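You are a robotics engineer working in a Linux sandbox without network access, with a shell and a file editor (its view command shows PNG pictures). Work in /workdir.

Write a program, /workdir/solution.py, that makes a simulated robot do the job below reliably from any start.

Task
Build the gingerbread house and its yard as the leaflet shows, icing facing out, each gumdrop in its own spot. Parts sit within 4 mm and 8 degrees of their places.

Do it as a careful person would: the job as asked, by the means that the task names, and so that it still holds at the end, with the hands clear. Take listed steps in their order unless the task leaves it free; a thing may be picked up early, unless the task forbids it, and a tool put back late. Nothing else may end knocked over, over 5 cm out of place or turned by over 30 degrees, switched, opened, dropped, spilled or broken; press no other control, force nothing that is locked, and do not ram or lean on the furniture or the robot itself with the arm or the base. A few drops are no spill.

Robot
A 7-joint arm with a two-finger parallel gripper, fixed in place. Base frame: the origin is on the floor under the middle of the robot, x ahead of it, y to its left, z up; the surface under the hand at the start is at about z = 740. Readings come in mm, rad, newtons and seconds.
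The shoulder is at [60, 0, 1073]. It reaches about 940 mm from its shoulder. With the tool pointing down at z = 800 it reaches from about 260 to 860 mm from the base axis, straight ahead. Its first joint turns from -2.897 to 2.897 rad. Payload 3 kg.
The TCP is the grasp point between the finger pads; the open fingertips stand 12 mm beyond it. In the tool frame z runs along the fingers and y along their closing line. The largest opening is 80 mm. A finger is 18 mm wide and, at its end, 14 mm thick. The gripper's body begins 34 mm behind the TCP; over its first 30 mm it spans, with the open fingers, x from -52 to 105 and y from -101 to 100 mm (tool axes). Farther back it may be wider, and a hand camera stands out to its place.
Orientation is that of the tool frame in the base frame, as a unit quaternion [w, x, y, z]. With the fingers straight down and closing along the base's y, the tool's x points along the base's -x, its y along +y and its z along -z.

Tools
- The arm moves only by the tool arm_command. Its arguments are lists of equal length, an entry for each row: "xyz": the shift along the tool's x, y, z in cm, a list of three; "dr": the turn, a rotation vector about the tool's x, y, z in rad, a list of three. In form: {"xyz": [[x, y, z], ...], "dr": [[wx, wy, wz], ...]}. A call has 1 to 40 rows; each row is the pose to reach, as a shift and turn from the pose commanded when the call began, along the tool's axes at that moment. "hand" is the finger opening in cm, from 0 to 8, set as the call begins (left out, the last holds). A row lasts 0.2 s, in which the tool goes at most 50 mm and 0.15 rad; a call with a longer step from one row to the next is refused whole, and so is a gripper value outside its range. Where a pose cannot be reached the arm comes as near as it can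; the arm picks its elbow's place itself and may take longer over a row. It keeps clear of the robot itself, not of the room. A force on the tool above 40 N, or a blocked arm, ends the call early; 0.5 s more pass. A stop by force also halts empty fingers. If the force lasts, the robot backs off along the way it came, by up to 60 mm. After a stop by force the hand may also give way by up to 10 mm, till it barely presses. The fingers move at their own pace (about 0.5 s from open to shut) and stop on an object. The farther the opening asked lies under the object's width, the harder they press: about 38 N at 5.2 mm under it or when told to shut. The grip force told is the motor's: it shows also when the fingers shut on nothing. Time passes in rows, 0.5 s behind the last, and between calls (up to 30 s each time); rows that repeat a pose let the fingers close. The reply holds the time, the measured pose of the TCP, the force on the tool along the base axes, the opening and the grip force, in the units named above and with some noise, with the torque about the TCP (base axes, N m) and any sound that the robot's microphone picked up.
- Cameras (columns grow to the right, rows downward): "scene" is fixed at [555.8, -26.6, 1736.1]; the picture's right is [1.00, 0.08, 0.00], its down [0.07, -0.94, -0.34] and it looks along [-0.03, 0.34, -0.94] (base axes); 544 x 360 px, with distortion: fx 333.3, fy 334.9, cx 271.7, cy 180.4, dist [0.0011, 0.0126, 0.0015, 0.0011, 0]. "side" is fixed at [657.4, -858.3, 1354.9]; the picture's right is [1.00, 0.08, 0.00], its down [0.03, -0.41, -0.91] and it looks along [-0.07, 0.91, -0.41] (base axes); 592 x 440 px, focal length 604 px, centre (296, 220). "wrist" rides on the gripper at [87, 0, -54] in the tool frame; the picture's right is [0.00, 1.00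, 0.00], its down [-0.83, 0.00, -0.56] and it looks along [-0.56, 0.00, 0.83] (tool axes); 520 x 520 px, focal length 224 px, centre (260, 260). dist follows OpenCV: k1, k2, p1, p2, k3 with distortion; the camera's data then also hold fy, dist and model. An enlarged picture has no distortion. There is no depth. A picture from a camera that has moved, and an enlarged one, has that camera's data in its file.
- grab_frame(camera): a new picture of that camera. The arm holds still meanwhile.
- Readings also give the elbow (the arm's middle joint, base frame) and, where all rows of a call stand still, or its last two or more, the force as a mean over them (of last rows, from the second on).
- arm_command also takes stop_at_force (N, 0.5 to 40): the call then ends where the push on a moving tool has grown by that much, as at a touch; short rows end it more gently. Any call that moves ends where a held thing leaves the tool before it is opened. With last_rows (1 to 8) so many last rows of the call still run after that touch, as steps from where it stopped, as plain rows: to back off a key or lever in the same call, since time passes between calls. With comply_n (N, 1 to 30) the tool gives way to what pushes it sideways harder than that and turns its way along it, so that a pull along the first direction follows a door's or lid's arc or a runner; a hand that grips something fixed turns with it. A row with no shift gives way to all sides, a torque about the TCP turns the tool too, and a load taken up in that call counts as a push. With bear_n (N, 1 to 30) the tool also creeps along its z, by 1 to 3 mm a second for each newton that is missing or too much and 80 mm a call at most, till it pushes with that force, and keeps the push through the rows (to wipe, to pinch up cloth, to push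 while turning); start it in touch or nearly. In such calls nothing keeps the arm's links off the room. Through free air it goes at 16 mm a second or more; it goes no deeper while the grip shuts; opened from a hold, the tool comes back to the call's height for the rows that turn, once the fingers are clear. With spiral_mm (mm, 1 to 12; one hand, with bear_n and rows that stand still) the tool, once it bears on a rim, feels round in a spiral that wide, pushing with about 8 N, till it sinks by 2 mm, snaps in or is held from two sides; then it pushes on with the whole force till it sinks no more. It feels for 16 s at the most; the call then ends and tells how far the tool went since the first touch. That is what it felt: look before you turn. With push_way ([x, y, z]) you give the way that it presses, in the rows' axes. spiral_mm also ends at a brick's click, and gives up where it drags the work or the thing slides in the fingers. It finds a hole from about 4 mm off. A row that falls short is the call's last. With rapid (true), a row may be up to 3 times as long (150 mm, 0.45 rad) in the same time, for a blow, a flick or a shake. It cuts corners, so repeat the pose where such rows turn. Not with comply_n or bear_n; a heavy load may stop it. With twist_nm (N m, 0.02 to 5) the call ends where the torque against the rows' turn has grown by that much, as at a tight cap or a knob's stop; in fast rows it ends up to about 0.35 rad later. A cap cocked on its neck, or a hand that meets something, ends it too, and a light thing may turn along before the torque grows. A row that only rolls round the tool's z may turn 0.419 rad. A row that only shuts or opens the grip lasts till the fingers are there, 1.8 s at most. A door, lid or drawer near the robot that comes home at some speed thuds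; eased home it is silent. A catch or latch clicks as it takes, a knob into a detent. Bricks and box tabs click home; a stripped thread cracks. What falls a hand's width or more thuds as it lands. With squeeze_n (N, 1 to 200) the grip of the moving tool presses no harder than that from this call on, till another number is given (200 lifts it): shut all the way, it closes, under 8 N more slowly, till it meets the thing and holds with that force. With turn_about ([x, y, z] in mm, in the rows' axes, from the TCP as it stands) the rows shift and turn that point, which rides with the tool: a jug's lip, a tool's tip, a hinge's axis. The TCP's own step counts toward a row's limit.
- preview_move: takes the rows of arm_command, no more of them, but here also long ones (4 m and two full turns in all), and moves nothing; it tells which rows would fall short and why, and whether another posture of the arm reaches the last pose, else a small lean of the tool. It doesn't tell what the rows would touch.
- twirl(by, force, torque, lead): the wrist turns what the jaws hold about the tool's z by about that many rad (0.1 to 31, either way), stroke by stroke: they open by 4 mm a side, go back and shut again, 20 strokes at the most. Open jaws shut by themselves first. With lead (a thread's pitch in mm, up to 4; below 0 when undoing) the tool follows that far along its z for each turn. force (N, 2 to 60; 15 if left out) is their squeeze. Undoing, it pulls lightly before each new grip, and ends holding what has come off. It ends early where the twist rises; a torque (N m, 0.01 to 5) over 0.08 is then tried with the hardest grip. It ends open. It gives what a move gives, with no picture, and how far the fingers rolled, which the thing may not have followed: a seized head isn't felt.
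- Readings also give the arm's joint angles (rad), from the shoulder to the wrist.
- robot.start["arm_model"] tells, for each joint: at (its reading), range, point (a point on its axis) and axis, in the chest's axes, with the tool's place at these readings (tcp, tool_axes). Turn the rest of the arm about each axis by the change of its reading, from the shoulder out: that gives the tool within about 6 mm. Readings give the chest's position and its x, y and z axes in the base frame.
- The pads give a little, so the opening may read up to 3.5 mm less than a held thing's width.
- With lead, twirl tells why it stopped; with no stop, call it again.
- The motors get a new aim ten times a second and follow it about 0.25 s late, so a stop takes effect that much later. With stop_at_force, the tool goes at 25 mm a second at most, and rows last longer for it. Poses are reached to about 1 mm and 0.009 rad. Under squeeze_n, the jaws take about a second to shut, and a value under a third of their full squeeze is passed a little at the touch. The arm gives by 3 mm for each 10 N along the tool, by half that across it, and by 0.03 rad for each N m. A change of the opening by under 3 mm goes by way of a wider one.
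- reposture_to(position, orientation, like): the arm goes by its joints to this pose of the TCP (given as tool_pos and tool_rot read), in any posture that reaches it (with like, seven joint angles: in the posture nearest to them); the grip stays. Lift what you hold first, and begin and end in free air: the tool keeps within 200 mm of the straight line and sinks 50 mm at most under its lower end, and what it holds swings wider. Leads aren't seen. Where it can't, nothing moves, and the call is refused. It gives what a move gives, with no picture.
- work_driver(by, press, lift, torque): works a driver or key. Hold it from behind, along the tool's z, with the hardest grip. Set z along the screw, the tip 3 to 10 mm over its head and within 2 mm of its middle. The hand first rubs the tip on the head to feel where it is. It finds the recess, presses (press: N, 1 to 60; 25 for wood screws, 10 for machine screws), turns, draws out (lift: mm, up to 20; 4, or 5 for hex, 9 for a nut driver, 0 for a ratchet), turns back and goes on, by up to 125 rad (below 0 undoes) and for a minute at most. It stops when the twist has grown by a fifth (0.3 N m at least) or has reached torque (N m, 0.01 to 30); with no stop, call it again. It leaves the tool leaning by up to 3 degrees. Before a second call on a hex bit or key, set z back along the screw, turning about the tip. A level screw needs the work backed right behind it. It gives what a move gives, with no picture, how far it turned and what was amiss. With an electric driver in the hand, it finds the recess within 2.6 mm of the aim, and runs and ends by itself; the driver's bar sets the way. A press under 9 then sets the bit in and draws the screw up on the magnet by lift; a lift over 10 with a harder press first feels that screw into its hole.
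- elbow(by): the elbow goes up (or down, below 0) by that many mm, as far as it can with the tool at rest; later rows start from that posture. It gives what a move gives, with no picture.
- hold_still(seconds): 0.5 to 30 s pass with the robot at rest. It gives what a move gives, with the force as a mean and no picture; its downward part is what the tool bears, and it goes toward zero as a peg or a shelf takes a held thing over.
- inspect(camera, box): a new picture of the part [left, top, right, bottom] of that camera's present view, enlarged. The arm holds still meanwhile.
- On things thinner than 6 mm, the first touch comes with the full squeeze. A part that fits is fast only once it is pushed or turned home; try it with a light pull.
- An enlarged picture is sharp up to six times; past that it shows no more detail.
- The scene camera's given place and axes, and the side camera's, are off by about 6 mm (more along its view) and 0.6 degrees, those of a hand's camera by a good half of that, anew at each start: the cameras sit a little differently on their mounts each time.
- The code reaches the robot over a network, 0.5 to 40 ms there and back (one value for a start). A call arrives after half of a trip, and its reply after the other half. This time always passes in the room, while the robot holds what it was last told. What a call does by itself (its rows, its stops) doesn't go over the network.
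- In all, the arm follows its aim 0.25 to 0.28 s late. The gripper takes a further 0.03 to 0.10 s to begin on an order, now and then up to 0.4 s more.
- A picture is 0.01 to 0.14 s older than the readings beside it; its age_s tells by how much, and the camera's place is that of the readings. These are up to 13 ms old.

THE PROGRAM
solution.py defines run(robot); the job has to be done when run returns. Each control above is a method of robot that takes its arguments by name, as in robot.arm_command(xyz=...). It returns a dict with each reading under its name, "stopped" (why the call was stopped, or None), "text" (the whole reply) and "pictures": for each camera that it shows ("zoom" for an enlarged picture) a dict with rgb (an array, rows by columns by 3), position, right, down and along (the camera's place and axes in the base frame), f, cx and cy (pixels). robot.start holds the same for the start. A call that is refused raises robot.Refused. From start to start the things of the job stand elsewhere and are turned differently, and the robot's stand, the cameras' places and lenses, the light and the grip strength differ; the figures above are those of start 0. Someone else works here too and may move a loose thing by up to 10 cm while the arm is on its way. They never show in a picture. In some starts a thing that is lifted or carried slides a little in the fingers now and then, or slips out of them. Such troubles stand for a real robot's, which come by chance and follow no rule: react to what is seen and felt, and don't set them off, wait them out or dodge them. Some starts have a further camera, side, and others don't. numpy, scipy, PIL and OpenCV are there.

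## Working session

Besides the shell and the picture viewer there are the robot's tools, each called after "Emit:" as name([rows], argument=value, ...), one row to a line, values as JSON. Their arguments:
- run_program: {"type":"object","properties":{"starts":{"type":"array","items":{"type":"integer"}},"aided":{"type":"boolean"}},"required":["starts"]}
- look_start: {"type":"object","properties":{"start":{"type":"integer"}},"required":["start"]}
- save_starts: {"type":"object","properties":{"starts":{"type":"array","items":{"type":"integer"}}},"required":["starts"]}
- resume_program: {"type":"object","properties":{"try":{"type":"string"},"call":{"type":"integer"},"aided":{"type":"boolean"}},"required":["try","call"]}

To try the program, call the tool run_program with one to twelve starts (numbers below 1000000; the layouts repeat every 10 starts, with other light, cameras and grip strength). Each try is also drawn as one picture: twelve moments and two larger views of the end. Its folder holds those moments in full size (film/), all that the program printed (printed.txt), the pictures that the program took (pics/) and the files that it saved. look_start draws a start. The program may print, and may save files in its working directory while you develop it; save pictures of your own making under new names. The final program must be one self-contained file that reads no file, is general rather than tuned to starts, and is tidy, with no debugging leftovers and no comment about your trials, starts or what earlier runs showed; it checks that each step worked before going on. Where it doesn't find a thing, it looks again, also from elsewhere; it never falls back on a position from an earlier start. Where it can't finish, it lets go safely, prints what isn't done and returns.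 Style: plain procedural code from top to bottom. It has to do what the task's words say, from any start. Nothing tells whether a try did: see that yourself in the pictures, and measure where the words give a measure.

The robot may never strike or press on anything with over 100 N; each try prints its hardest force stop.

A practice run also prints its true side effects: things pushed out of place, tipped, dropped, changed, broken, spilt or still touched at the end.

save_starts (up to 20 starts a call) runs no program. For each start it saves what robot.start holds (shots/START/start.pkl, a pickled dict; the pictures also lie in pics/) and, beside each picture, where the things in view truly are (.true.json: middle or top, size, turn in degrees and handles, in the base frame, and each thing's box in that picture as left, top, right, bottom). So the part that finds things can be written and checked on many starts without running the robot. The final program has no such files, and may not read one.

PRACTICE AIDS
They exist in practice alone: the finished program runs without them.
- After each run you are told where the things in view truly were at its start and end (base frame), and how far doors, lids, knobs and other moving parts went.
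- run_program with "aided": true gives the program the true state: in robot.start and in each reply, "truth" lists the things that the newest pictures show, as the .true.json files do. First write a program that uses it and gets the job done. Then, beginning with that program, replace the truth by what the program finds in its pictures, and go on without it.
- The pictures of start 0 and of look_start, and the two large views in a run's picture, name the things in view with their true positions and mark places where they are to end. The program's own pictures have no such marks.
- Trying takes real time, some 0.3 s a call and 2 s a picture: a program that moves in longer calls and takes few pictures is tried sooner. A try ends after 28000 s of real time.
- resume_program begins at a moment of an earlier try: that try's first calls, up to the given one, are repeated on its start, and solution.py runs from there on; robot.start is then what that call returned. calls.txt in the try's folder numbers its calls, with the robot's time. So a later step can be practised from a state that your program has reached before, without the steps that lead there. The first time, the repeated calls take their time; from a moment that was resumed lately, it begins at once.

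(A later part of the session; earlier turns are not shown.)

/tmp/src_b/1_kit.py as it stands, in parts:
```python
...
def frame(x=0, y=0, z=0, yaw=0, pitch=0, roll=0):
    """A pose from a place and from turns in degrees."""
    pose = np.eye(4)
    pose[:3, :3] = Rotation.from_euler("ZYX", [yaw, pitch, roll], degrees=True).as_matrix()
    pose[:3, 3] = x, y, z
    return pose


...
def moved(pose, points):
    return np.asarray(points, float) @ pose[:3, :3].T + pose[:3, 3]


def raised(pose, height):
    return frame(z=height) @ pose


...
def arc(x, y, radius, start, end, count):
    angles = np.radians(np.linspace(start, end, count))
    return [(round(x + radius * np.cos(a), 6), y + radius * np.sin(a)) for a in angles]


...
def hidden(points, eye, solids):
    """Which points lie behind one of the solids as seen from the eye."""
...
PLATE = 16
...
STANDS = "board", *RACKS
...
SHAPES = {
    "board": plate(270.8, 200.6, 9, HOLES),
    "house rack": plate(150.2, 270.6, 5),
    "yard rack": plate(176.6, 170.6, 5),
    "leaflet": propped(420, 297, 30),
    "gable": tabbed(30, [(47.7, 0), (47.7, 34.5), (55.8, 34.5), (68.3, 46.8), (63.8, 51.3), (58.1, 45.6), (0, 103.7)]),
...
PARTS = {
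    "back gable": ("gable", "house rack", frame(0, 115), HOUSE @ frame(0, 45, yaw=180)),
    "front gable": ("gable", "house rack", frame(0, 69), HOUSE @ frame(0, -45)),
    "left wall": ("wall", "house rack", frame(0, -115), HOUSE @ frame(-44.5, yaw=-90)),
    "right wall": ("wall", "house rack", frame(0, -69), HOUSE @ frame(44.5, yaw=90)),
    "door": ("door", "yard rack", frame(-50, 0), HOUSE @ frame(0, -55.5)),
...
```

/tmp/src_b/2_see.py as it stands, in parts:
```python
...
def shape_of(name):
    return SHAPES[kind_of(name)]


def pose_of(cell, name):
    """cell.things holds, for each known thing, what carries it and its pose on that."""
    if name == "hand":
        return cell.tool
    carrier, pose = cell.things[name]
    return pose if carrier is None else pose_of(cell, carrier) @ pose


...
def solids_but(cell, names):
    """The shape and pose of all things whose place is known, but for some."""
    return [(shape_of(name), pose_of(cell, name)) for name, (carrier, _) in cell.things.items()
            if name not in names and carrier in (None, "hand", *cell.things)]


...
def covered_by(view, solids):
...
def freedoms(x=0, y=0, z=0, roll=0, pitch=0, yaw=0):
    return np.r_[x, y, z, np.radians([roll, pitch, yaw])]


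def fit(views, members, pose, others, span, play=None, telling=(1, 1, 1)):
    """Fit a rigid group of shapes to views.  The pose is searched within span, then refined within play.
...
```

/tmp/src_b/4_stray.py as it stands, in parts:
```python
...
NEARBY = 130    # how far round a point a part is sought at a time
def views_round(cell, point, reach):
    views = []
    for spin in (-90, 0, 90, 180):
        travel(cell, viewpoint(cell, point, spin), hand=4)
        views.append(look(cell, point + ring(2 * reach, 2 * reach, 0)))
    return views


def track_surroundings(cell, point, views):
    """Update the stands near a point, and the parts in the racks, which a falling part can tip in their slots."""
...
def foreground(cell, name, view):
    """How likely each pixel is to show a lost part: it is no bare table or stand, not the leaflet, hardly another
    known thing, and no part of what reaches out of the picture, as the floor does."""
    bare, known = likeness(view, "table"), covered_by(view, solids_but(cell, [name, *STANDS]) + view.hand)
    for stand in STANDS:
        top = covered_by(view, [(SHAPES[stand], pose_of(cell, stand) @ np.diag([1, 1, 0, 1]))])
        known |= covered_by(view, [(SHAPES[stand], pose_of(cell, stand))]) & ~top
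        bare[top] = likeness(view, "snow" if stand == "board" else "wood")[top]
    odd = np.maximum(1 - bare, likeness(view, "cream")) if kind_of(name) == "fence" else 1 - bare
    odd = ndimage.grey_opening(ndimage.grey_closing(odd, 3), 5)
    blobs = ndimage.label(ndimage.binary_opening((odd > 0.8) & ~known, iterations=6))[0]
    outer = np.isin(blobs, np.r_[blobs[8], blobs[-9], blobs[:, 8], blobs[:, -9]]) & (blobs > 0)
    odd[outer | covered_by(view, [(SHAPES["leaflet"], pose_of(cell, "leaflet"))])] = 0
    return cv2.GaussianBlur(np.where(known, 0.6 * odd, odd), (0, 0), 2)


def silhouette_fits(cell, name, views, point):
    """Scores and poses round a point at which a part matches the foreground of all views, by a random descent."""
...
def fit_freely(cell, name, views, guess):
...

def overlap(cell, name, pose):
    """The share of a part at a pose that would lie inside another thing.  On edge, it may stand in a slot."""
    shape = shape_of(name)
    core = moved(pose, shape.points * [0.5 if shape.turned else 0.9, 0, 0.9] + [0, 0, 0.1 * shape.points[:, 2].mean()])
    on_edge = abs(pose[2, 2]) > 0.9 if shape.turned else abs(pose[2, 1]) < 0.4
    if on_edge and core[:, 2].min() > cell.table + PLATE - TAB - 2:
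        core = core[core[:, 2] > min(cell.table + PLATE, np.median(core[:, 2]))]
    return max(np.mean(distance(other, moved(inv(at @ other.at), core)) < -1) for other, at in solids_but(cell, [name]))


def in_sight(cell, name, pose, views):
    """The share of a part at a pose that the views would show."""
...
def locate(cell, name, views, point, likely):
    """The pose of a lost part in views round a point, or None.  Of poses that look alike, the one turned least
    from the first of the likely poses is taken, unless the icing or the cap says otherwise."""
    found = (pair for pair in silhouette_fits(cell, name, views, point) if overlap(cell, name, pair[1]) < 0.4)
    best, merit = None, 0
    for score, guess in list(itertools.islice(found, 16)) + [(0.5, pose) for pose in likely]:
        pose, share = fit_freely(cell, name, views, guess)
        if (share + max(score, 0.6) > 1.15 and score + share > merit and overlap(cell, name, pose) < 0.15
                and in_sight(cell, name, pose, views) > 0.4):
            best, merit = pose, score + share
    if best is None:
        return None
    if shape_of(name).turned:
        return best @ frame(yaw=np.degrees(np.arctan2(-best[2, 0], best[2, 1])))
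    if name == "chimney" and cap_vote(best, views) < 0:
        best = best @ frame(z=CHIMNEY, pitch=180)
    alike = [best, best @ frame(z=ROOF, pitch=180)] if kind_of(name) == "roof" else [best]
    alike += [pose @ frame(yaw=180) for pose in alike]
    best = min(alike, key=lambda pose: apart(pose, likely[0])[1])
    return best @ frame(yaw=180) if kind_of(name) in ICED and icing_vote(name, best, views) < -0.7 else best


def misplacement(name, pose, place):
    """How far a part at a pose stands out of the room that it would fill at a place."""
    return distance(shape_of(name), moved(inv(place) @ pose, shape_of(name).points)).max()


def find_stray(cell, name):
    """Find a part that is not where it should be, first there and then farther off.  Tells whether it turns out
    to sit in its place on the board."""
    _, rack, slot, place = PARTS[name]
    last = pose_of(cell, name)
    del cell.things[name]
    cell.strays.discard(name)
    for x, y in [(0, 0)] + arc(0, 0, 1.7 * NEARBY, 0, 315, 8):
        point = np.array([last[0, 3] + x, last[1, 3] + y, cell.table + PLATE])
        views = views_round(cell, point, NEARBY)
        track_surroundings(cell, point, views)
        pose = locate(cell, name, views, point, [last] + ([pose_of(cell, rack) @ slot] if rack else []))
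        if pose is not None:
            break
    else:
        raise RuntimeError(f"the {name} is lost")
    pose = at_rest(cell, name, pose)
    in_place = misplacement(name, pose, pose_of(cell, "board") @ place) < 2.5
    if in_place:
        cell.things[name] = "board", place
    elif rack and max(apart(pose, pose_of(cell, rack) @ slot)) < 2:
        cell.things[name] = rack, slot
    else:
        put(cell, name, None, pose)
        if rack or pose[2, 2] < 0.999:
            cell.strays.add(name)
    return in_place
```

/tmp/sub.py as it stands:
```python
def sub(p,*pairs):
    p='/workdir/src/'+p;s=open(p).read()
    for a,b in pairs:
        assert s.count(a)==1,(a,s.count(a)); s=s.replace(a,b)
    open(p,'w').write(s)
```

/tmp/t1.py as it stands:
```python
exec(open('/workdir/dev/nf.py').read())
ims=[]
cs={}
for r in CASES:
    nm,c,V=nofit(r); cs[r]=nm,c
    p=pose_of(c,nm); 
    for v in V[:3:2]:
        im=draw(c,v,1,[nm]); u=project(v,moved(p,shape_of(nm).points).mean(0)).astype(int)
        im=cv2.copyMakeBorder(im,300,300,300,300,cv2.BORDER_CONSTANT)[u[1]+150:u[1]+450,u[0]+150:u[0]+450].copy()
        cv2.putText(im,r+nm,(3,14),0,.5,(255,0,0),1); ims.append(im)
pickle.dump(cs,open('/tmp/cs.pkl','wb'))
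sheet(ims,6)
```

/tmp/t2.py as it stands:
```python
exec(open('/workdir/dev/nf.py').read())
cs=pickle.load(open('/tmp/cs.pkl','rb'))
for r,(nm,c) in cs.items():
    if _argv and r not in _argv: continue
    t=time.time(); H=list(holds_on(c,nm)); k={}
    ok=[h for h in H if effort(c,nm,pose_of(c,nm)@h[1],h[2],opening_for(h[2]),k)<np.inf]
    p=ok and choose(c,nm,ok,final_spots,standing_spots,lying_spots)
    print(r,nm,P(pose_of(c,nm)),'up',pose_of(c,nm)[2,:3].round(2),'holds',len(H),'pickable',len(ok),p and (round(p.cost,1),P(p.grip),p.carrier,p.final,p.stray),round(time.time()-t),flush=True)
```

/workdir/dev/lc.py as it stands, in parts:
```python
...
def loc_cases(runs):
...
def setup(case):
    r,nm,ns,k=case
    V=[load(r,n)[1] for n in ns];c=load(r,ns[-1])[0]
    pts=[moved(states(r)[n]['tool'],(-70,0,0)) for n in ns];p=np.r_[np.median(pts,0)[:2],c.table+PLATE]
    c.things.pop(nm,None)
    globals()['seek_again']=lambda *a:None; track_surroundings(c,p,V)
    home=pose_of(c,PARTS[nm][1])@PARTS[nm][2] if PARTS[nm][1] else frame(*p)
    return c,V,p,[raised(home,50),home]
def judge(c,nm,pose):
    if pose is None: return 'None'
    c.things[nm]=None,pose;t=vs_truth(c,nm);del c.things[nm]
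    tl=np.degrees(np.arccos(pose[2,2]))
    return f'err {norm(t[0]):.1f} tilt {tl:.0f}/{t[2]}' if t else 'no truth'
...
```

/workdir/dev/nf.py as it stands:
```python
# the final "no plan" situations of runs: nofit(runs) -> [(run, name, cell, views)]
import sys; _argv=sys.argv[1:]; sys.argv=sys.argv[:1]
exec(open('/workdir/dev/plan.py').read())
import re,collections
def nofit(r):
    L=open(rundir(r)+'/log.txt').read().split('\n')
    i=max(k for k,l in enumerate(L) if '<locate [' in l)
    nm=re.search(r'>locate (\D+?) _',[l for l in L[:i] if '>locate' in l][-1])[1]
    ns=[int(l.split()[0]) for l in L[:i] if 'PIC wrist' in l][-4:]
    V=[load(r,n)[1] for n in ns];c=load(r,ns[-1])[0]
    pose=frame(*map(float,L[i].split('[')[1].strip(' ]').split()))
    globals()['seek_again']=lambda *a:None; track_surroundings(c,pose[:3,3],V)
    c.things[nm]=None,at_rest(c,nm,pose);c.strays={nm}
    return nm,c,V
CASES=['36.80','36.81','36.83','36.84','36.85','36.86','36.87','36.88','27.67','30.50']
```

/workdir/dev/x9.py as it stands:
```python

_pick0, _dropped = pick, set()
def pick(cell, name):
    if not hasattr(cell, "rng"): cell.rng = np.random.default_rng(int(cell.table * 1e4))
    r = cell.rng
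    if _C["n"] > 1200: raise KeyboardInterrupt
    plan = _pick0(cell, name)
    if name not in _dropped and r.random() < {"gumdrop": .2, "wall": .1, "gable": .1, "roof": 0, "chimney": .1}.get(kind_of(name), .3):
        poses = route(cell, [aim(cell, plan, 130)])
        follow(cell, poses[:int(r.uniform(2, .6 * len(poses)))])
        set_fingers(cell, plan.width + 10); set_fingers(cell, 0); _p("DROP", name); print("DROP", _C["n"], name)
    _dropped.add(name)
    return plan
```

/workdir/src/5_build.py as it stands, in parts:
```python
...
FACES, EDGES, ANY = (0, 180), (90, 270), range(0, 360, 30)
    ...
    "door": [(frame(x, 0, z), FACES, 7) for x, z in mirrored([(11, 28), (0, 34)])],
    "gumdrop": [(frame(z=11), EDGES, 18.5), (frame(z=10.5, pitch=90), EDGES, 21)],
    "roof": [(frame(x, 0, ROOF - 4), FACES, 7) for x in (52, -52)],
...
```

```bash
cd /workdir && cat > /tmp/e2.py <<'E'
exec(open('/tmp/sub.py').read())
sub('5_build.py',(', (frame(z=10.5, pitch=90), EDGES, 21)]',']'))
sub('4_stray.py',
('''        top = covered_by(view, [(SHAPES[stand], pose_of(cell, stand) @ np.diag([1, 1, 0, 1]))])
        known |= covered_by(view, [(SHAPES[stand], pose_of(cell, stand))]) & ~top
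''','''        top = covered_by(view, [(SHAPES[stand], pose_of(cell, stand) @ np.diag([1, 1, 0, 1]))])
        known |= covered_by(view, [(SHAPES[stand], pose_of(cell, stand))]) & ~top
'''),
('''def overlap(cell''','''def fit_resting(cell, name, views, guess):
    """The best fit near a guess of a part that rests squarely on the table or on a stand."""
    shape, others, fits = shape_of(name), solids_but(cell, [name]), []
    middle = (shape.low + shape.high) / 2
    x, y, _ = moved(guess, middle)
    stands = [(SHAPES[stand], pose_of(cell, stand)) for stand in STANDS]
    level = cell.table + PLATE * hidden([(x, y, cell.table)], (x, y, cell.table + PLATE), stands)[0]
    for (pitch, roll), yaw in itertools.product(((0, 90), (90, 0), (0, 0), (180, 0)), range(0, 360, 30)):
        posture = frame(pitch=pitch, roll=roll) @ frame(*-middle)
        posture = raised(posture, -moved(posture, shape.points)[:, 2].min())
        pose, share = fit(views, [(shape, posture)], frame(x, y, level, yaw), others, freedoms(6, 6, yaw=15))
        fits.append((pose @ posture, share))
    return max(fits, key=lambda result: result[1])


def overlap(cell'''),
('''    best, merit = None, 0
    for score, guess in list(itertools.islice(found, 16)) + [(0.5, pose) for pose in likely]:
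        pose, share = fit_freely(cell, name, views, guess)
        if (share + max(score, 0.6) > 1.15 and score + share > merit and overlap(cell, name, pose) < 0.15
''','''    found = list(itertools.islice(found, 16))
    fits = [(score, *fit_freely(cell, name, views, guess)) for score, guess in found + [(0.5, pose) for pose in likely]]
    fits += [(score, *fit_resting(cell, name, views, guess)) for score, guess in found[:1]]
    best, merit = None, 0
    for score, pose, share in fits:
        if (share + max(score, 0.6) > 1.15 and score + share > merit and overlap(cell, name, pose) < 0.15
'''),
('''    if on_edge and core[:, 2].min()''','''    if core[:, 2].mean() < cell.table + 1.5:
        return 1
    if on_edge and core[:, 2].min()'''))
E
python3 /tmp/e2.py
(OMP_NUM_THREADS=1 timeout 570 python3 dev/lc.py 36 0 > /tmp/a0 2>&1 &  OMP_NUM_THREADS=1 timeout 570 python3 dev/lc.py 36 1 > /tmp/a1 2>&1; wait); cat /tmp/a0 /tmp/a1
```

```text
36.80 door 152 0 err 0.9 tilt 90/90 share 0.65 12
36.81 right stick 479 0 None share False 10
36.82 left wall 135 0 None share False 14
36.82 right fence 720 0 err 2.2 tilt 94/90 share 0.67 14
36.84 left wall 104 0 err 1.1 tilt 91/90 share 0.85 16
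36.85 right stick 428 0 None share False 9
36.86 back gable 56 0 err 1.8 tilt 93/90 share 0.66 17
36.87 forked tree 433 0 err 1.3 tilt 92/92 share 0.76 15
36.89 back gable 56 0 err 0.8 tilt 0/0 share 0.84 17
36.81 back gable 59 0 err 0.3 tilt 0/0 share 0.81 20
36.82 left wall 101 0 err 1.3 tilt 90/90 share 0.7 14
36.82 left stick 594 0 err 0.7 tilt 90/90 share 0.8 10
36.83 door 171 0 err 0.6 tilt 21/20 share 0.76 12
36.84 forked tree 457 0 err 0.9 tilt 100/99 share 0.65 16
36.85 left fence 495 0 err 1.1 tilt 12/13 share 0.64 13
36.87 door 162 0 err 1.1 tilt 90/90 share 0.79 10
36.88 chimney 356 0 err 0.3 tilt 90/90 share 0.8 13
```

```bash
cd /workdir && cat > /tmp/t5.py <<'E'
import sys; A=sys.argv[1:]; sys.argv=sys.argv[:1]
__name__='x'
exec(open('/workdir/dev/lc.py').read())
C=[x for x in loc_cases([25,26,27,28,29,30,33,34,35,36]) if x[3]==0]
for case in C[int(A[0])::2]:
  try:
    c,V,p,likely=setup(case); nm=case[1]
    found=list(itertools.islice((q for q in silhouette_fits(c,nm,V,p) if overlap(c,nm,q[1])<.4),16))
    def ok(s,q,sh): return sh+max(s,.6)>1.15 and overlap(c,nm,q)<.15 and in_sight(c,nm,q,V)>.4
    F=[f for f in [(s,*fit_freely(c,nm,V,g)) for s,g in found+[(.5,q) for q in likely]] if ok(*f)]
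    R=[f for f in [(s,*fit_resting(c,nm,V,g)) for s,g in found[:1]] if ok(*f)]
    o=[]
    for L in (F,R):
        f=max(L,key=lambda f:f[0]+f[2],default=None)
        o.append(f and f'{f[0]:.2f}+{f[2]:.2f} '+judge(c,nm,f[1]))
    print(case[0],nm,case[2][-1],'|',o[0],'|',o[1],flush=True)
  except Exception as e: print(case,repr(e)[:60])
E
(OMP_NUM_THREADS=1 python3 /tmp/t5.py 0 > /tmp/a0 2>&1 &  OMP_NUM_THREADS=1 python3 /tmp/t5.py 1 > /tmp/a1 2>&1; wait); sort /tmp/a0 /tmp/a1
```

```text
25.50 left wall 108 | 0.71+0.75 err 0.7 tilt 50/50 | None
25.50 left wall 158 | 0.71+0.71 err 0.7 tilt 51/50 | None
25.50 left wall 220 | 0.68+0.72 err 0.4 tilt 90/90 | 0.68+0.72 err 0.3 tilt 90/90
25.50 left wall 235 | 0.76+0.74 err 1.0 tilt 91/90 | 0.76+0.72 err 0.7 tilt 90/90
25.51 left fence 489 | 0.64+0.61 err 0.8 tilt 1/0 | None
25.51 left stick 417 | 0.73+0.50 err 0.8 tilt 92/90 | 0.73+0.55 err 5.5 tilt 90/90
25.51 pointed tree 373 | 0.78+0.67 err 0.5 tilt 0/0 | 0.78+0.66 err 0.6 tilt nan/0
25.53 chimney 387 | 0.78+0.83 err 0.2 tilt 0/0 | 0.80+0.83 err 0.6 tilt nan/0
25.53 pointed tree 454 | 0.92+0.69 err 0.8 tilt 104/104 | None
25.53 pointed tree 472 | 0.96+0.78 err 0.9 tilt 90/90 | 0.96+0.78 err 1.0 tilt 90/90
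25.53 pointed tree 513 | 0.89+0.76 err 0.5 tilt 90/90 | 0.89+0.73 err 0.8 tilt 90/90
25.60 purple gumdrop 213 | 0.82+0.85 err 231.9 tilt 1/0 | 0.82+0.80 err 231.9 tilt 0/0
25.60 right stick 467 | 0.80+0.56 err 1.6 tilt 92/90 | 0.80+0.58 err 0.8 tilt 90/90
25.60 right wall 130 | 0.66+0.81 err 0.6 tilt 8/8 | None
25.61 chimney 448 | 0.90+0.76 err 1.2 tilt 89/90 | 0.90+0.75 err 1.2 tilt 90/90
25.61 front gable 93 | 0.89+0.68 err 0.3 tilt 90/90 | 0.89+0.70 err 0.6 tilt 90/90
25.61 red gumdrop 353 | 0.81+0.88 err 0.8 tilt 2/0 | 0.81+0.87 err 0.6 tilt nan/0
25.61 right stick 597 | 0.80+0.58 err 0.5 tilt 90/90 | 0.80+0.58 err 0.5 tilt 90/90
25.62 back gable 57 | 0.58+0.74 err 0.4 tilt 0/0 | None
25.62 front gable 102 | 0.66+0.71 err 0.8 tilt 32/33 | None
25.62 front gable 115 | 0.66+0.70 err 0.5 tilt 32/33 | None
25.62 front gable 130 | 0.64+0.72 err 0.5 tilt 32/33 | None
25.62 right wall 207 | 0.88+0.77 err 0.6 tilt 90/90 | 0.88+0.76 err 0.8 tilt 90/90
25.63 right fence 523 | 0.87+0.72 err 1.1 tilt 92/90 | 0.87+0.71 err 0.8 tilt 90/90
25.63 right wall 128 | 0.63+0.87 err 0.8 tilt 0/0 | 0.63+0.66 err 9.6 tilt 180/0
25.66 left roof 321 | 0.87+0.83 err 0.4 tilt 90/90 | 0.87+0.81 err 0.6 tilt 90/90
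25.67 left roof 329 | 0.60+0.74 err 0.2 tilt 35/36 | None
25.67 purple gumdrop 202 | 0.82+0.83 err 141.3 tilt 1/0 | 0.82+0.83 err 141.4 tilt 0/0
25.67 red gumdrop 292 | 0.81+0.90 err 1.0 tilt 1/0 | 0.81+0.90 err 0.7 tilt 0/0
25.68 door 203 | 0.63+0.74 err 0.4 tilt 12/11 | None
25.68 green gumdrop 291 | 0.83+0.96 err 54.6 tilt 0/0 | 0.83+0.96 err 54.6 tilt 0/0
25.68 left roof 377 | 0.91+0.77 err 0.6 tilt 90/90 | 0.91+0.77 err 0.6 tilt 90/90
25.68 left wall 106 | 0.64+0.78 err 0.6 tilt 9/8 | None
25.68 right wall 157 | 0.65+0.87 err 0.7 tilt 0/0 | 0.65+0.61 err 9.1 tilt 180/0
25.69 right wall 137 | 0.89+0.74 err 0.4 tilt 91/90 | 0.89+0.67 err 0.4 tilt 90/90
25.74 door 174 | 0.55+0.71 err 1.5 tilt 1/0 | None
25.74 left fence 546 | 0.64+0.60 err 0.6 tilt 1/0 | None
25.74 pointed tree 439 | 0.82+0.71 err 0.4 tilt 0/0 | 0.82+0.69 err 0.7 tilt nan/0
26.67 left roof 8 | 0.54+0.72 err 0.6 tilt 144/36 | None
27.67 left roof 8 | 0.57+0.75 err 0.5 tilt 35/36 | None
28.69 right wall 8 | 0.89+0.73 err 0.5 tilt 91/90 | 0.89+0.72 err 0.5 tilt 90/90
29.62 right wall 8 | 0.89+0.75 err 0.5 tilt 90/90 | 0.89+0.74 err 0.8 tilt 90/90
30.50 left wall 8 | 0.71+0.73 err 0.5 tilt 50/50 | None
35.109 chimney 101 | 0.88+0.83 err 0.3 tilt 90/90 | 0.88+0.82 err 0.6 tilt 90/90
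35.109 chimney 11 | 0.88+0.76 err 0.2 tilt 90/90 | 0.88+0.77 err 0.4 tilt 90/90
35.109 chimney 119 | 0.87+0.80 err 0.5 tilt 90/90 | 0.87+0.79 err 0.6 tilt 90/90
35.109 chimney 28 | 0.89+0.81 err 0.8 tilt 90/90 | 0.89+0.80 err 0.9 tilt 90/90
35.109 chimney 47 | 0.90+0.74 err 1.4 tilt 90/90 | 0.90+0.77 err 1.3 tilt 90/90
35.109 chimney 64 | 0.88+0.79 err 0.3 tilt 90/90 | 0.88+0.78 err 0.5 tilt 90/90
35.109 chimney 82 | 0.88+0.82 err 0.8 tilt 90/90 | 0.88+0.81 err 0.9 tilt 90/90
36.80 door 152 | None | 0.76+0.71 err 0.9 tilt 90/90
36.81 back gable 59 | 0.63+0.81 err 0.3 tilt 0/0 | None
36.81 right stick 479 | None | None
36.82 left stick 594 | 0.72+0.80 err 1.1 tilt 89/90 | 0.72+0.81 err 0.7 tilt 90/90
36.82 left wall 101 | 0.90+0.70 err 1.3 tilt 90/90 | 0.90+0.70 err 0.9 tilt 90/90
36.82 left wall 135 | None | None
36.82 red gumdrop 429 | 0.81+0.93 err 0.7 tilt 1/0 | 0.82+0.92 err 0.5 tilt 0/0
36.82 right fence 720 | 0.94+0.67 err 2.2 tilt 94/90 | 0.94+0.63 err 1.3 tilt 90/90
36.83 door 171 | 0.78+0.76 err 0.6 tilt 21/20 | None
36.83 green gumdrop 258 | 0.82+0.76 err 355.3 tilt 41/0 | 0.82+0.53 err 359.4 tilt 90/0
36.83 green gumdrop 276 | 0.81+0.79 err 362.2 tilt 100/0 | 0.81+0.72 err 362.1 tilt 90/0
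36.84 forked tree 457 | 0.70+0.65 err 0.9 tilt 100/99 | None
36.84 left wall 104 | 0.85+0.85 err 1.1 tilt 91/90 | 0.85+0.79 err 1.3 tilt 90/90
36.84 yellow gumdrop 324 | 0.78+0.88 err 380.2 tilt 1/0 | 0.78+0.87 err 380.2 tilt nan/0
36.85 left fence 495 | 0.43+0.64 err 1.1 tilt 12/13 | None
36.85 right stick 428 | None | None
36.86 back gable 56 | 0.96+0.66 err 1.8 tilt 93/90 | 0.96+0.66 err 0.9 tilt 90/90
36.86 green gumdrop 272 | 0.76+0.88 err 188.9 tilt 91/0 | 0.76+0.82 err 188.9 tilt 90/0
36.87 door 162 | None | 0.80+0.75 err 1.1 tilt 90/90
36.87 forked tree 433 | 0.70+0.76 err 1.3 tilt 92/92 | None
36.88 chimney 356 | 0.79+0.52 err 2.9 tilt 15/90 | 0.84+0.80 err 0.3 tilt 90/90
36.88 purple gumdrop 198 | 0.82+0.89 err 312.5 tilt 1/0 | 0.82+0.90 err 312.4 tilt 0/0
36.89 back gable 56 | 0.61+0.84 err 0.8 tilt 0/0 | None
36.89 green gumdrop 264 | None | None
36.89 purple gumdrop 218 | 0.83+0.93 err 118.2 tilt 0/0 | 0.83+0.94 err 118.2 tilt 0/0
<string>:23: RuntimeWarning: invalid value encountered in arccos
<string>:23: RuntimeWarning: invalid value encountered in arccos
```

```bash
cd /workdir && cat > /tmp/e3.py <<'E'
exec(open('/tmp/sub.py').read())
sub('4_stray.py',
('''def misplacement(''','''def search_round(cell, name, middle, last):
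    """Look from all sides for a lost part near a point of the table.  Returns its pose, or None."""
    _, rack, slot, _ = PARTS[name]
    point = np.r_[middle, cell.table + PLATE]
    views = views_round(cell, point, NEARBY)
    track_surroundings(cell, point, views)
    return locate(cell, name, views, point, [last] + ([pose_of(cell, rack) @ slot] if rack else []))


def misplacement('''),
('''    for x, y in [(0, 0)] + arc(0, 0, 1.7 * NEARBY, 0, 315, 8):
        point = np.array([last[0, 3] + x, last[1, 3] + y, cell.table + PLATE])
        views = views_round(cell, point, NEARBY)
        track_surroundings(cell, point, views)
        pose = locate(cell, name, views, point, [last] + ([pose_of(cell, rack) @ slot] if rack else []))
''','''    for middle in np.array([(0, 0)] + arc(0, 0, 1.7 * NEARBY, 0, 315, 8)) + last[:2, 3]:
        pose = search_round(cell, name, middle, last)
        if pose is not None and norm(pose[:2, 3] - middle) > 0.7 * NEARBY:
            pose = search_round(cell, name, pose[:2, 3], last)
'''),
('''    """The share of a part at a pose that would lie inside another thing.  On edge, it may stand in a slot."""''',
'''    """The share of a part at a pose that would lie in the table or another thing.  On edge, it may stand in a slot."""'''),
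('''    on_edge = abs(pose[2, 2]) > 0.9 if shape.turned else abs(pose[2, 1]) < 0.4
    if core[:, 2].mean() < cell.table + 1.5:
        return 1
''','''    if core[:, 2].mean() < cell.table + 1.5:
        return 1
    on_edge = abs(pose[2, 2]) > 0.9 if shape.turned else abs(pose[2, 1]) < 0.4
'''))
E
python3 /tmp/e3.py; cat dev/x8.py dev/x7.py; ./mk.sh dev/x9.py; awk 'length>120' src/*.py
```

```text
_install1 = install
def install(cell, name):
    r = np.random.default_rng(3); home = cell.tool.copy()
    for k in range(7):
        travel(cell, raised(home, r.uniform(30, 200)) @ frame(roll=r.normal() * 10, pitch=r.normal() * 20))
        set_fingers(cell, 60); set_fingers(cell, 0); _p("DROP", name)
        find_stray(cell, name)
        t = [t for t in _C["truth"] if "chimney" in t["name"]]
        o = [f"fell {t[0]['tilt'] if t else None}/{np.degrees(np.arccos(pose_of(cell, name)[2, 2].clip(-1, 1))):.0f}"]
        for _ in range(5):
            plan = pick(cell, name)
            if plan.final: break
            plan = set_down(cell, plan); o.append("regrip")
            if not (plan and verify(cell, name)): find_stray(cell, name); o.append("find")
        print(_C["n"], *o)
    set_down(cell, plan); print(verify(cell, name))

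_pick0, _install0, _dropped = pick, install, set()
def _rng(cell):
    if not hasattr(cell, "rng"): cell.rng = np.random.default_rng(int(cell.table * 1e4))
    return cell.rng
def _shift(cell, stand):
    r = _rng(cell); put(cell, stand, None, pose_of(cell, stand) @ frame(*r.normal(0, 20, 2), yaw=r.normal(0, 6))); _p("SHIFT", stand)
def pick(cell, name):
    r = _rng(cell)
    if _C["n"] > 1300: raise KeyboardInterrupt
    if name not in _dropped and PARTS[name][1] and r.random() < .06: _shift(cell, PARTS[name][1])
    plan = _pick0(cell, name)
    if name not in _dropped:
        if r.random() < {"gumdrop": .1, "wall": .4, "gable": .12, "roof": .15}.get(kind_of(name), .25):
            k = 20 if PARTS[name][1] is None else 3
            go(cell, raised(cell.tool, r.uniform(-25, 0)) @ frame(y=r.normal() * 2, roll=r.normal() * 2, pitch=r.normal() * k))
            set_fingers(cell, plan.width + 10); go(cell, raised(cell.tool, 30)); set_fingers(cell, 0); _p("DROP", name); print("DROP", _C["n"], name)
        elif r.random() < .06: _shift(cell, "board")
    _dropped.add(name)
    return plan
1751 solution.py
```

Emit:
run_program(starts=[80,82,85,87,88], aided=true)

```text
start 80: the program ran to its end; ended at 345 s after 200 calls; force stops 0; side effects: none; picture: runs/037_start80/film.png
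truly, at the start (base frame, mm): snow board middle [526.0, 258.0, 748.0], turned -45.0 degrees; side wall cookie middle [306.0, 403.0, 778.0], turned -42.0 degrees; gable cookie middle [429.0, 540.0, 803.0], turned -42.0 degrees; roof cookie middle [367.0, 471.0, 786.0], turned -42.0 degrees; fence cookie middle [731.0, 181.0, 766.0], turned -50.0 degrees; peppermint stick middle [809.0, 181.0, 776.0], turned -50.0 degrees; side wall cookie middle [337.0, 437.0, 778.0], turned -42.0 degrees; gable cookie middle [460.0, 574.0, 803.0], turned -42.0 degrees; roof cookie middle [398.0, 505.0, 786.0], turned -42.0 degrees; fence cookie middle [788.0, 112.0, 766.0], turned -50.0 degrees; peppermint stick middle [841.0, 143.0, 776.0], turned -50.0 degrees; door cookie middle [774.0, 224.0, 773.0], turned -50.0 degrees; forked tree cookie middle [823.0, 258.0, 783.0], turned -50.0 degrees; pointed tree cookie middle [881.0, 189.0, 790.0], turned -50.0 degrees; candy chimney middle [651.0, -42.0, 760.0], turned 79.0 degrees; red gumdrop middle [550.0, 46.0, 751.0], turned 13.0 degrees
truly, at the end (base frame, mm): snow board middle [526.0, 258.0, 748.0], turned -45.0 degrees; side wall cookie middle [498.0, 336.0, 778.0], turned -136.0 degrees; gable cookie middle [498.0, 272.0, 803.0], turned -45.0 degrees; roof cookie middle [368.0, 471.0, 786.0], turned -42.0 degrees; fence cookie middle [731.0, 182.0, 766.0], turned -50.0 degrees; peppermint stick middle [809.0, 182.0, 776.0], turned -50.0 degrees; side wall cookie middle [561.0, 272.0, 778.0], turned 45.0 degrees; gable cookie middle [562.0, 336.0, 803.0], turned 135.0 degrees; roof cookie middle [398.0, 505.0, 786.0], turned -42.0 degrees; fence cookie middle [789.0, 113.0, 766.0], turned -50.0 degrees; peppermint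 stick middle [841.0, 143.0, 776.0], turned -50.0 degrees; door cookie middle [490.0, 265.0, 773.0], turned -45.0 degrees; forked tree cookie middle [824.0, 259.0, 783.0], turned -50.0 degrees; pointed tree cookie middle [881.0, 189.0, 790.0], turned -50.0 degrees; candy chimney middle [651.0, -42.0, 760.0], turned 79.0 degrees; red gumdrop middle [550.0, 46.0, 751.0], turned 13.0 degrees
DROP 190 purple gumdrop
Stopped: the purple gumdrop could not be picked up.  Not in place: purple gumdrop, green gumdrop, yellow gumdrop, red gumdrop, left roof, right roof, chimney, forked tree, pointed tree, left stick, right stick, left fence, right fence.
real 443 cpu 216

start 82: the program ran to its end; ended at 857 s after 560 calls; force stops 0; side effects: none; picture: runs/037_start82/film.png
truly, at the start (base frame, mm): snow board middle [589.0, 262.0, 748.0], turned -115.0 degrees; side wall cookie middle [375.0, 403.0, 778.0], turned -43.0 degrees; gable cookie middle [502.0, 537.0, 803.0], turned -43.0 degrees; roof cookie middle [438.0, 470.0, 786.0], turned -43.0 degrees; fence cookie middle [765.0, 100.0, 766.0], turned -34.0 degrees; peppermint stick middle [840.0, 122.0, 776.0], turned -34.0 degrees; side wall cookie middle [407.0, 437.0, 778.0], turned -43.0 degrees; gable cookie middle [533.0, 570.0, 803.0], turned -43.0 degrees; roof cookie middle [470.0, 503.0, 786.0], turned -43.0 degrees; fence cookie middle [840.0, 50.0, 766.0], turned -34.0 degrees; peppermint stick middle [881.0, 94.0, 776.0], turned -34.0 degrees; door cookie middle [794.0, 153.0, 773.0], turned -34.0 degrees; forked tree cookie middle [831.0, 200.0, 783.0], turned -34.0 degrees; pointed tree cookie middle [906.0, 150.0, 790.0], turned -34.0 degrees; candy chimney middle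 [657.0, -55.0, 760.0], turned 157.0 degrees; red gumdrop middle [647.0, 28.0, 751.0], turned 79.0 degrees
truly, at the end (base frame, mm): snow board middle [589.0, 262.0, 748.0], turned -115.0 degrees; side wall cookie middle [652.0, 315.0, 778.0], turned 155.0 degrees; gable cookie middle [592.0, 293.0, 803.0], turned -115.0 degrees; roof cookie middle [620.0, 245.0, 833.0], turned -25.0 degrees; fence cookie middle [547.0, 375.0, 766.0], turned -115.0 degrees; peppermint stick middle [573.0, 337.0, 776.0], turned -25.0 degrees; side wall cookie middle [615.0, 234.0, 778.0], turned -25.0 degrees; gable cookie middle [674.0, 255.0, 803.0], turned 65.0 degrees; roof cookie middle [646.0, 303.0, 833.0], turned 155.0 degrees; fence cookie middle [500.0, 276.0, 766.0], turned -115.0 degrees; peppermint stick middle [546.0, 281.0, 776.0], turned -55.0 degrees; door cookie middle [583.0, 298.0, 773.0], turned -115.0 degrees; forked tree cookie middle [552.0, 182.0, 783.0], turned -115.0 degrees; pointed tree cookie middle [552.0, 182.0, 800.0], turned -25.0 degrees; candy chimney middle [633.0, 274.0, 877.0], turned -115.0 degrees; red gumdrop middle [596.0, 389.0, 761.0], turned 114.0 degrees
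The house and its yard are built.
real 660 cpu 76

start 85: the program ran to its end; ended at 122 s after 60 calls; force stops 0; side effects: none; picture: runs/037_start85/film.png
truly, at the start (base frame, mm): snow board middle [506.0, 257.0, 748.0], turned -46.0 degrees; side wall cookie middle [254.0, 366.0, 778.0], turned -46.0 degrees; gable cookie middle [385.0, 495.0, 803.0], turned -46.0 degrees; roof cookie middle [319.0, 431.0, 786.0], turned -46.0 degrees; fence cookie middle [654.0, 86.0, 766.0], turned -48.0 degrees; peppermint stick middle [732.0, 89.0, 776.0], turned -48.0 degrees; side wall cookie middle [286.0, 399.0, 778.0], turned -46.0 degrees; gable cookie middle [418.0, 527.0, 803.0], turned -46.0 degrees; roof cookie middle [352.0, 463.0, 786.0], turned -46.0 degrees; fence cookie middle [714.0, 19.0, 766.0], turned -48.0 degrees; peppermint stick middle [766.0, 52.0, 776.0], turned -48.0 degrees; door cookie middle [695.0, 130.0, 773.0], turned -48.0 degrees; forked tree cookie middle [743.0, 166.0, 783.0], turned -48.0 degrees; pointed tree cookie middle [804.0, 99.0, 790.0], turned -48.0 degrees; candy chimney middle [601.0, -118.0, 760.0], turned -150.0 degrees; red gumdrop middle [300.0, 207.0, 751.0], turned 5.0 degrees
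truly, at the end (base frame, mm): snow board middle [506.0, 257.0, 748.0], turned -46.0 degrees; side wall cookie middle [254.0, 366.0, 778.0], turned -46.0 degrees; gable cookie middle [385.0, 495.0, 803.0], turned -46.0 degrees; roof cookie middle [319.0, 431.0, 786.0], turned -46.0 degrees; fence cookie middle [654.0, 86.0, 766.0], turned -48.0 degrees; peppermint stick middle [732.0, 89.0, 776.0], turned -48.0 degrees; side wall cookie middle [286.0, 399.0, 778.0], turned -46.0 degrees; gable cookie middle [518.0, 477.0, 753.0], turned -100.0 degrees; roof cookie middle [352.0, 463.0, 786.0], turned -46.0 degrees; fence cookie middle [714.0, 19.0, 766.0], turned -48.0 degrees; peppermint stick middle [766.0, 52.0, 776.0], turned -48.0 degrees; door cookie middle [695.0, 130.0, 773.0], turned -48.0 degrees; forked tree cookie middle [743.0, 166.0, 783.0], turned -48.0 degrees; pointed tree cookie middle [804.0, 99.0, 790.0], turned -48.0 degrees; candy chimney middle [601.0, -118.0, 760.0], turned -150.0 degrees; red gumdrop middle [300.0, 207.0, 751.0], turned 5.0 degrees
DROP 48 back gable
Stopped: the back gable could not be picked up.  Not in place: back gable, front gable, left wall, right wall, door, purple gumdrop, green gumdrop, yellow gumdrop, red gumdrop, left roof, right roof, chimney, forked tree, pointed tree, left stick, right stick, left fence, right fence.
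real 86 cpu 31

start 87: the program ran to its end; ended at 228 s after 131 calls; force stops 0; side effects: none; picture: runs/037_start87/film.png
truly, at the start (base frame, mm): snow board middle [243.0, 562.0, 748.0], turned 2.0 degrees; side wall cookie middle [-24.0, 403.0, 778.0], turned -5.0 degrees; gable cookie middle [-8.0, 587.0, 803.0], turned -5.0 degrees; roof cookie middle [-16.0, 495.0, 786.0], turned -5.0 degrees; fence cookie middle [499.0, 501.0, 766.0], turned 7.0 degrees; peppermint stick middle [541.0, 567.0, 776.0], turned 7.0 degrees; side wall cookie middle [-20.0, 449.0, 778.0], turned -5.0 degrees; gable cookie middle [-4.0, 633.0, 803.0], turned -5.0 degrees; roof cookie middle [-12.0, 541.0, 786.0], turned -5.0 degrees; fence cookie middle [588.0, 512.0, 766.0], turned 7.0 degrees; peppermint stick middle [590.0, 573.0, 776.0], turned 7.0 degrees; door cookie middle [486.0, 560.0, 773.0], turned 7.0 degrees; forked tree cookie middle [484.0, 620.0, 783.0], turned 7.0 degrees; pointed tree cookie middle [573.0, 631.0, 790.0], turned 7.0 degrees; candy chimney middle [323.0, 394.0, 760.0], turned 89.0 degrees; red gumdrop middle [568.0, 431.0, 751.0], turned -87.0 degrees
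truly, at the end (base frame, mm): snow board middle [243.0, 562.0, 748.0], turned 2.0 degrees; side wall cookie middle [167.0, 594.0, 778.0], turned -88.0 degrees; gable cookie middle [214.0, 550.0, 803.0], turned 2.0 degrees; roof cookie middle [-16.0, 495.0, 786.0], turned -5.0 degrees; fence cookie middle [499.0, 501.0, 766.0], turned 7.0 degrees; peppermint stick middle [541.0, 567.0, 776.0], turned 7.0 degrees; side wall cookie middle [75.0, 556.0, 759.0], turned 96.0 degrees; gable cookie middle [210.0, 641.0, 803.0], turned -178.0 degrees; roof cookie middle [-13.0, 541.0, 786.0], turned -5.0 degrees; fence cookie middle [588.0, 512.0, 766.0], turned 7.0 degrees; peppermint stick middle [590.0, 573.0, 776.0], turned 7.0 degrees; door cookie middle [486.0, 560.0, 773.0], turned 7.0 degrees; forked tree cookie middle [484.0, 620.0, 783.0], turned 7.0 degrees; pointed tree cookie middle [573.0, 631.0, 790.0], turned 7.0 degrees; candy chimney middle [323.0, 394.0, 760.0], turned 89.0 degrees; red gumdrop middle [568.0, 431.0, 751.0], turned -87.0 degrees
DROP 121 right wall
Stopped: the right wall could not be picked up.  Not in place: right wall, door, purple gumdrop, green gumdrop, yellow gumdrop, red gumdrop, left roof, right roof, chimney, forked tree, pointed tree, left stick, right stick, left fence, right fence.
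real 297 cpu 137

start 88: the program ran to its end; ended at 253 s after 151 calls; force stops 0; side effects: none; picture: runs/037_start88/film.png
truly, at the start (base frame, mm): snow board middle [357.0, 573.0, 748.0], turned 93.0 degrees; side wall cookie middle [134.0, 334.0, 778.0], turned 3.0 degrees; gable cookie middle [125.0, 518.0, 803.0], turned 3.0 degrees; roof cookie middle [130.0, 426.0, 786.0], turned 3.0 degrees; fence cookie middle [544.0, 375.0, 766.0], turned -2.0 degrees; peppermint stick middle [596.0, 433.0, 776.0], turned -2.0 degrees; side wall cookie middle [132.0, 380.0, 778.0], turned 3.0 degrees; gable cookie middle [123.0, 564.0, 803.0], turned 3.0 degrees; roof cookie middle [127.0, 472.0, 786.0], turned 3.0 degrees; fence cookie middle [634.0, 371.0, 766.0], turned -2.0 degrees; peppermint stick middle [646.0, 431.0, 776.0], turned -2.0 degrees; door cookie middle [541.0, 435.0, 773.0], turned -2.0 degrees; forked tree cookie middle [549.0, 495.0, 783.0], turned -2.0 degrees; pointed tree cookie middle [639.0, 491.0, 790.0], turned -2.0 degrees; candy chimney middle [727.0, 392.0, 760.0], turned 27.0 degrees; red gumdrop middle [559.0, 577.0, 751.0], turned -12.0 degrees
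truly, at the end (base frame, mm): snow board middle [357.0, 573.0, 748.0], turned 93.0 degrees; side wall cookie middle [326.0, 496.0, 778.0], turned 3.0 degrees; gable cookie middle [369.0, 543.0, 803.0], turned 93.0 degrees; roof cookie middle [130.0, 426.0, 786.0], turned 3.0 degrees; fence cookie middle [544.0, 375.0, 766.0], turned -2.0 degrees; peppermint stick middle [596.0, 433.0, 776.0], turned -2.0 degrees; side wall cookie middle [322.0, 586.0, 778.0], turned -177.0 degrees; gable cookie middle [279.0, 538.0, 803.0], turned -87.0 degrees; roof cookie middle [127.0, 472.0, 786.0], turned 3.0 degrees; fence cookie middle [634.0, 371.0, 766.0], turned -2.0 degrees; peppermint stick middle [646.0, 431.0, 776.0], turned -2.0 degrees; door cookie middle [533.0, 468.0, 759.0], turned -36.0 degrees; forked tree cookie middle [549.0, 495.0, 783.0], turned -2.0 degrees; pointed tree cookie middle [639.0, 491.0, 790.0], turned -2.0 degrees; candy chimney middle [727.0, 392.0, 760.0], turned 27.0 degrees; red gumdrop middle [559.0, 577.0, 751.0], turned -12.0 degrees
DROP 139 door
Stopped: the door could not be picked up.  Not in place: door, purple gumdrop, green gumdrop, yellow gumdrop, red gumdrop, left roof, right roof, chimney, forked tree, pointed tree, left stick, right stick, left fence, right fence.
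real 267 cpu 92
```

```bash
cd /workdir && sed -i "s/^CASES=.*/CASES=['37.80','37.85','37.87','37.88','36.83','36.84','36.86','36.87','27.67','30.50']/" dev/nf.py && sed -i 's/for v in V\[:3:2\]/for v in V[:3] if r[:2]=="37" else []/' /tmp/t1.py && OMP_NUM_THREADS=1 python3 /tmp/t1.py && (OMP_NUM_THREADS=1 timeout 500 python3 /tmp/t2.py 37.80 37.85 &  OMP_NUM_THREADS=1 timeout 500 python3 /tmp/t2.py 37.87 37.88; wait)
```

```text
37.87 right wall [ 95. 558. 750.  95.   1.] up [-0.02 -0.91  0.41] holds 352 pickable 0 [] 4
37.80 purple gumdrop [682. 270. 760.  -7.   0.] up [ 0.    0.25 -0.97] holds 1286 pickable 0 [] 12
37.85 back gable [ 471.  484.  762. -100.    8.] up [-0.13 -0.97 -0.19] holds 104 pickable 11 None 10
37.88 door [523. 454. 759. -37.   0.] up [ 0. -1. -0.] holds 560 pickable 15 None 75
```

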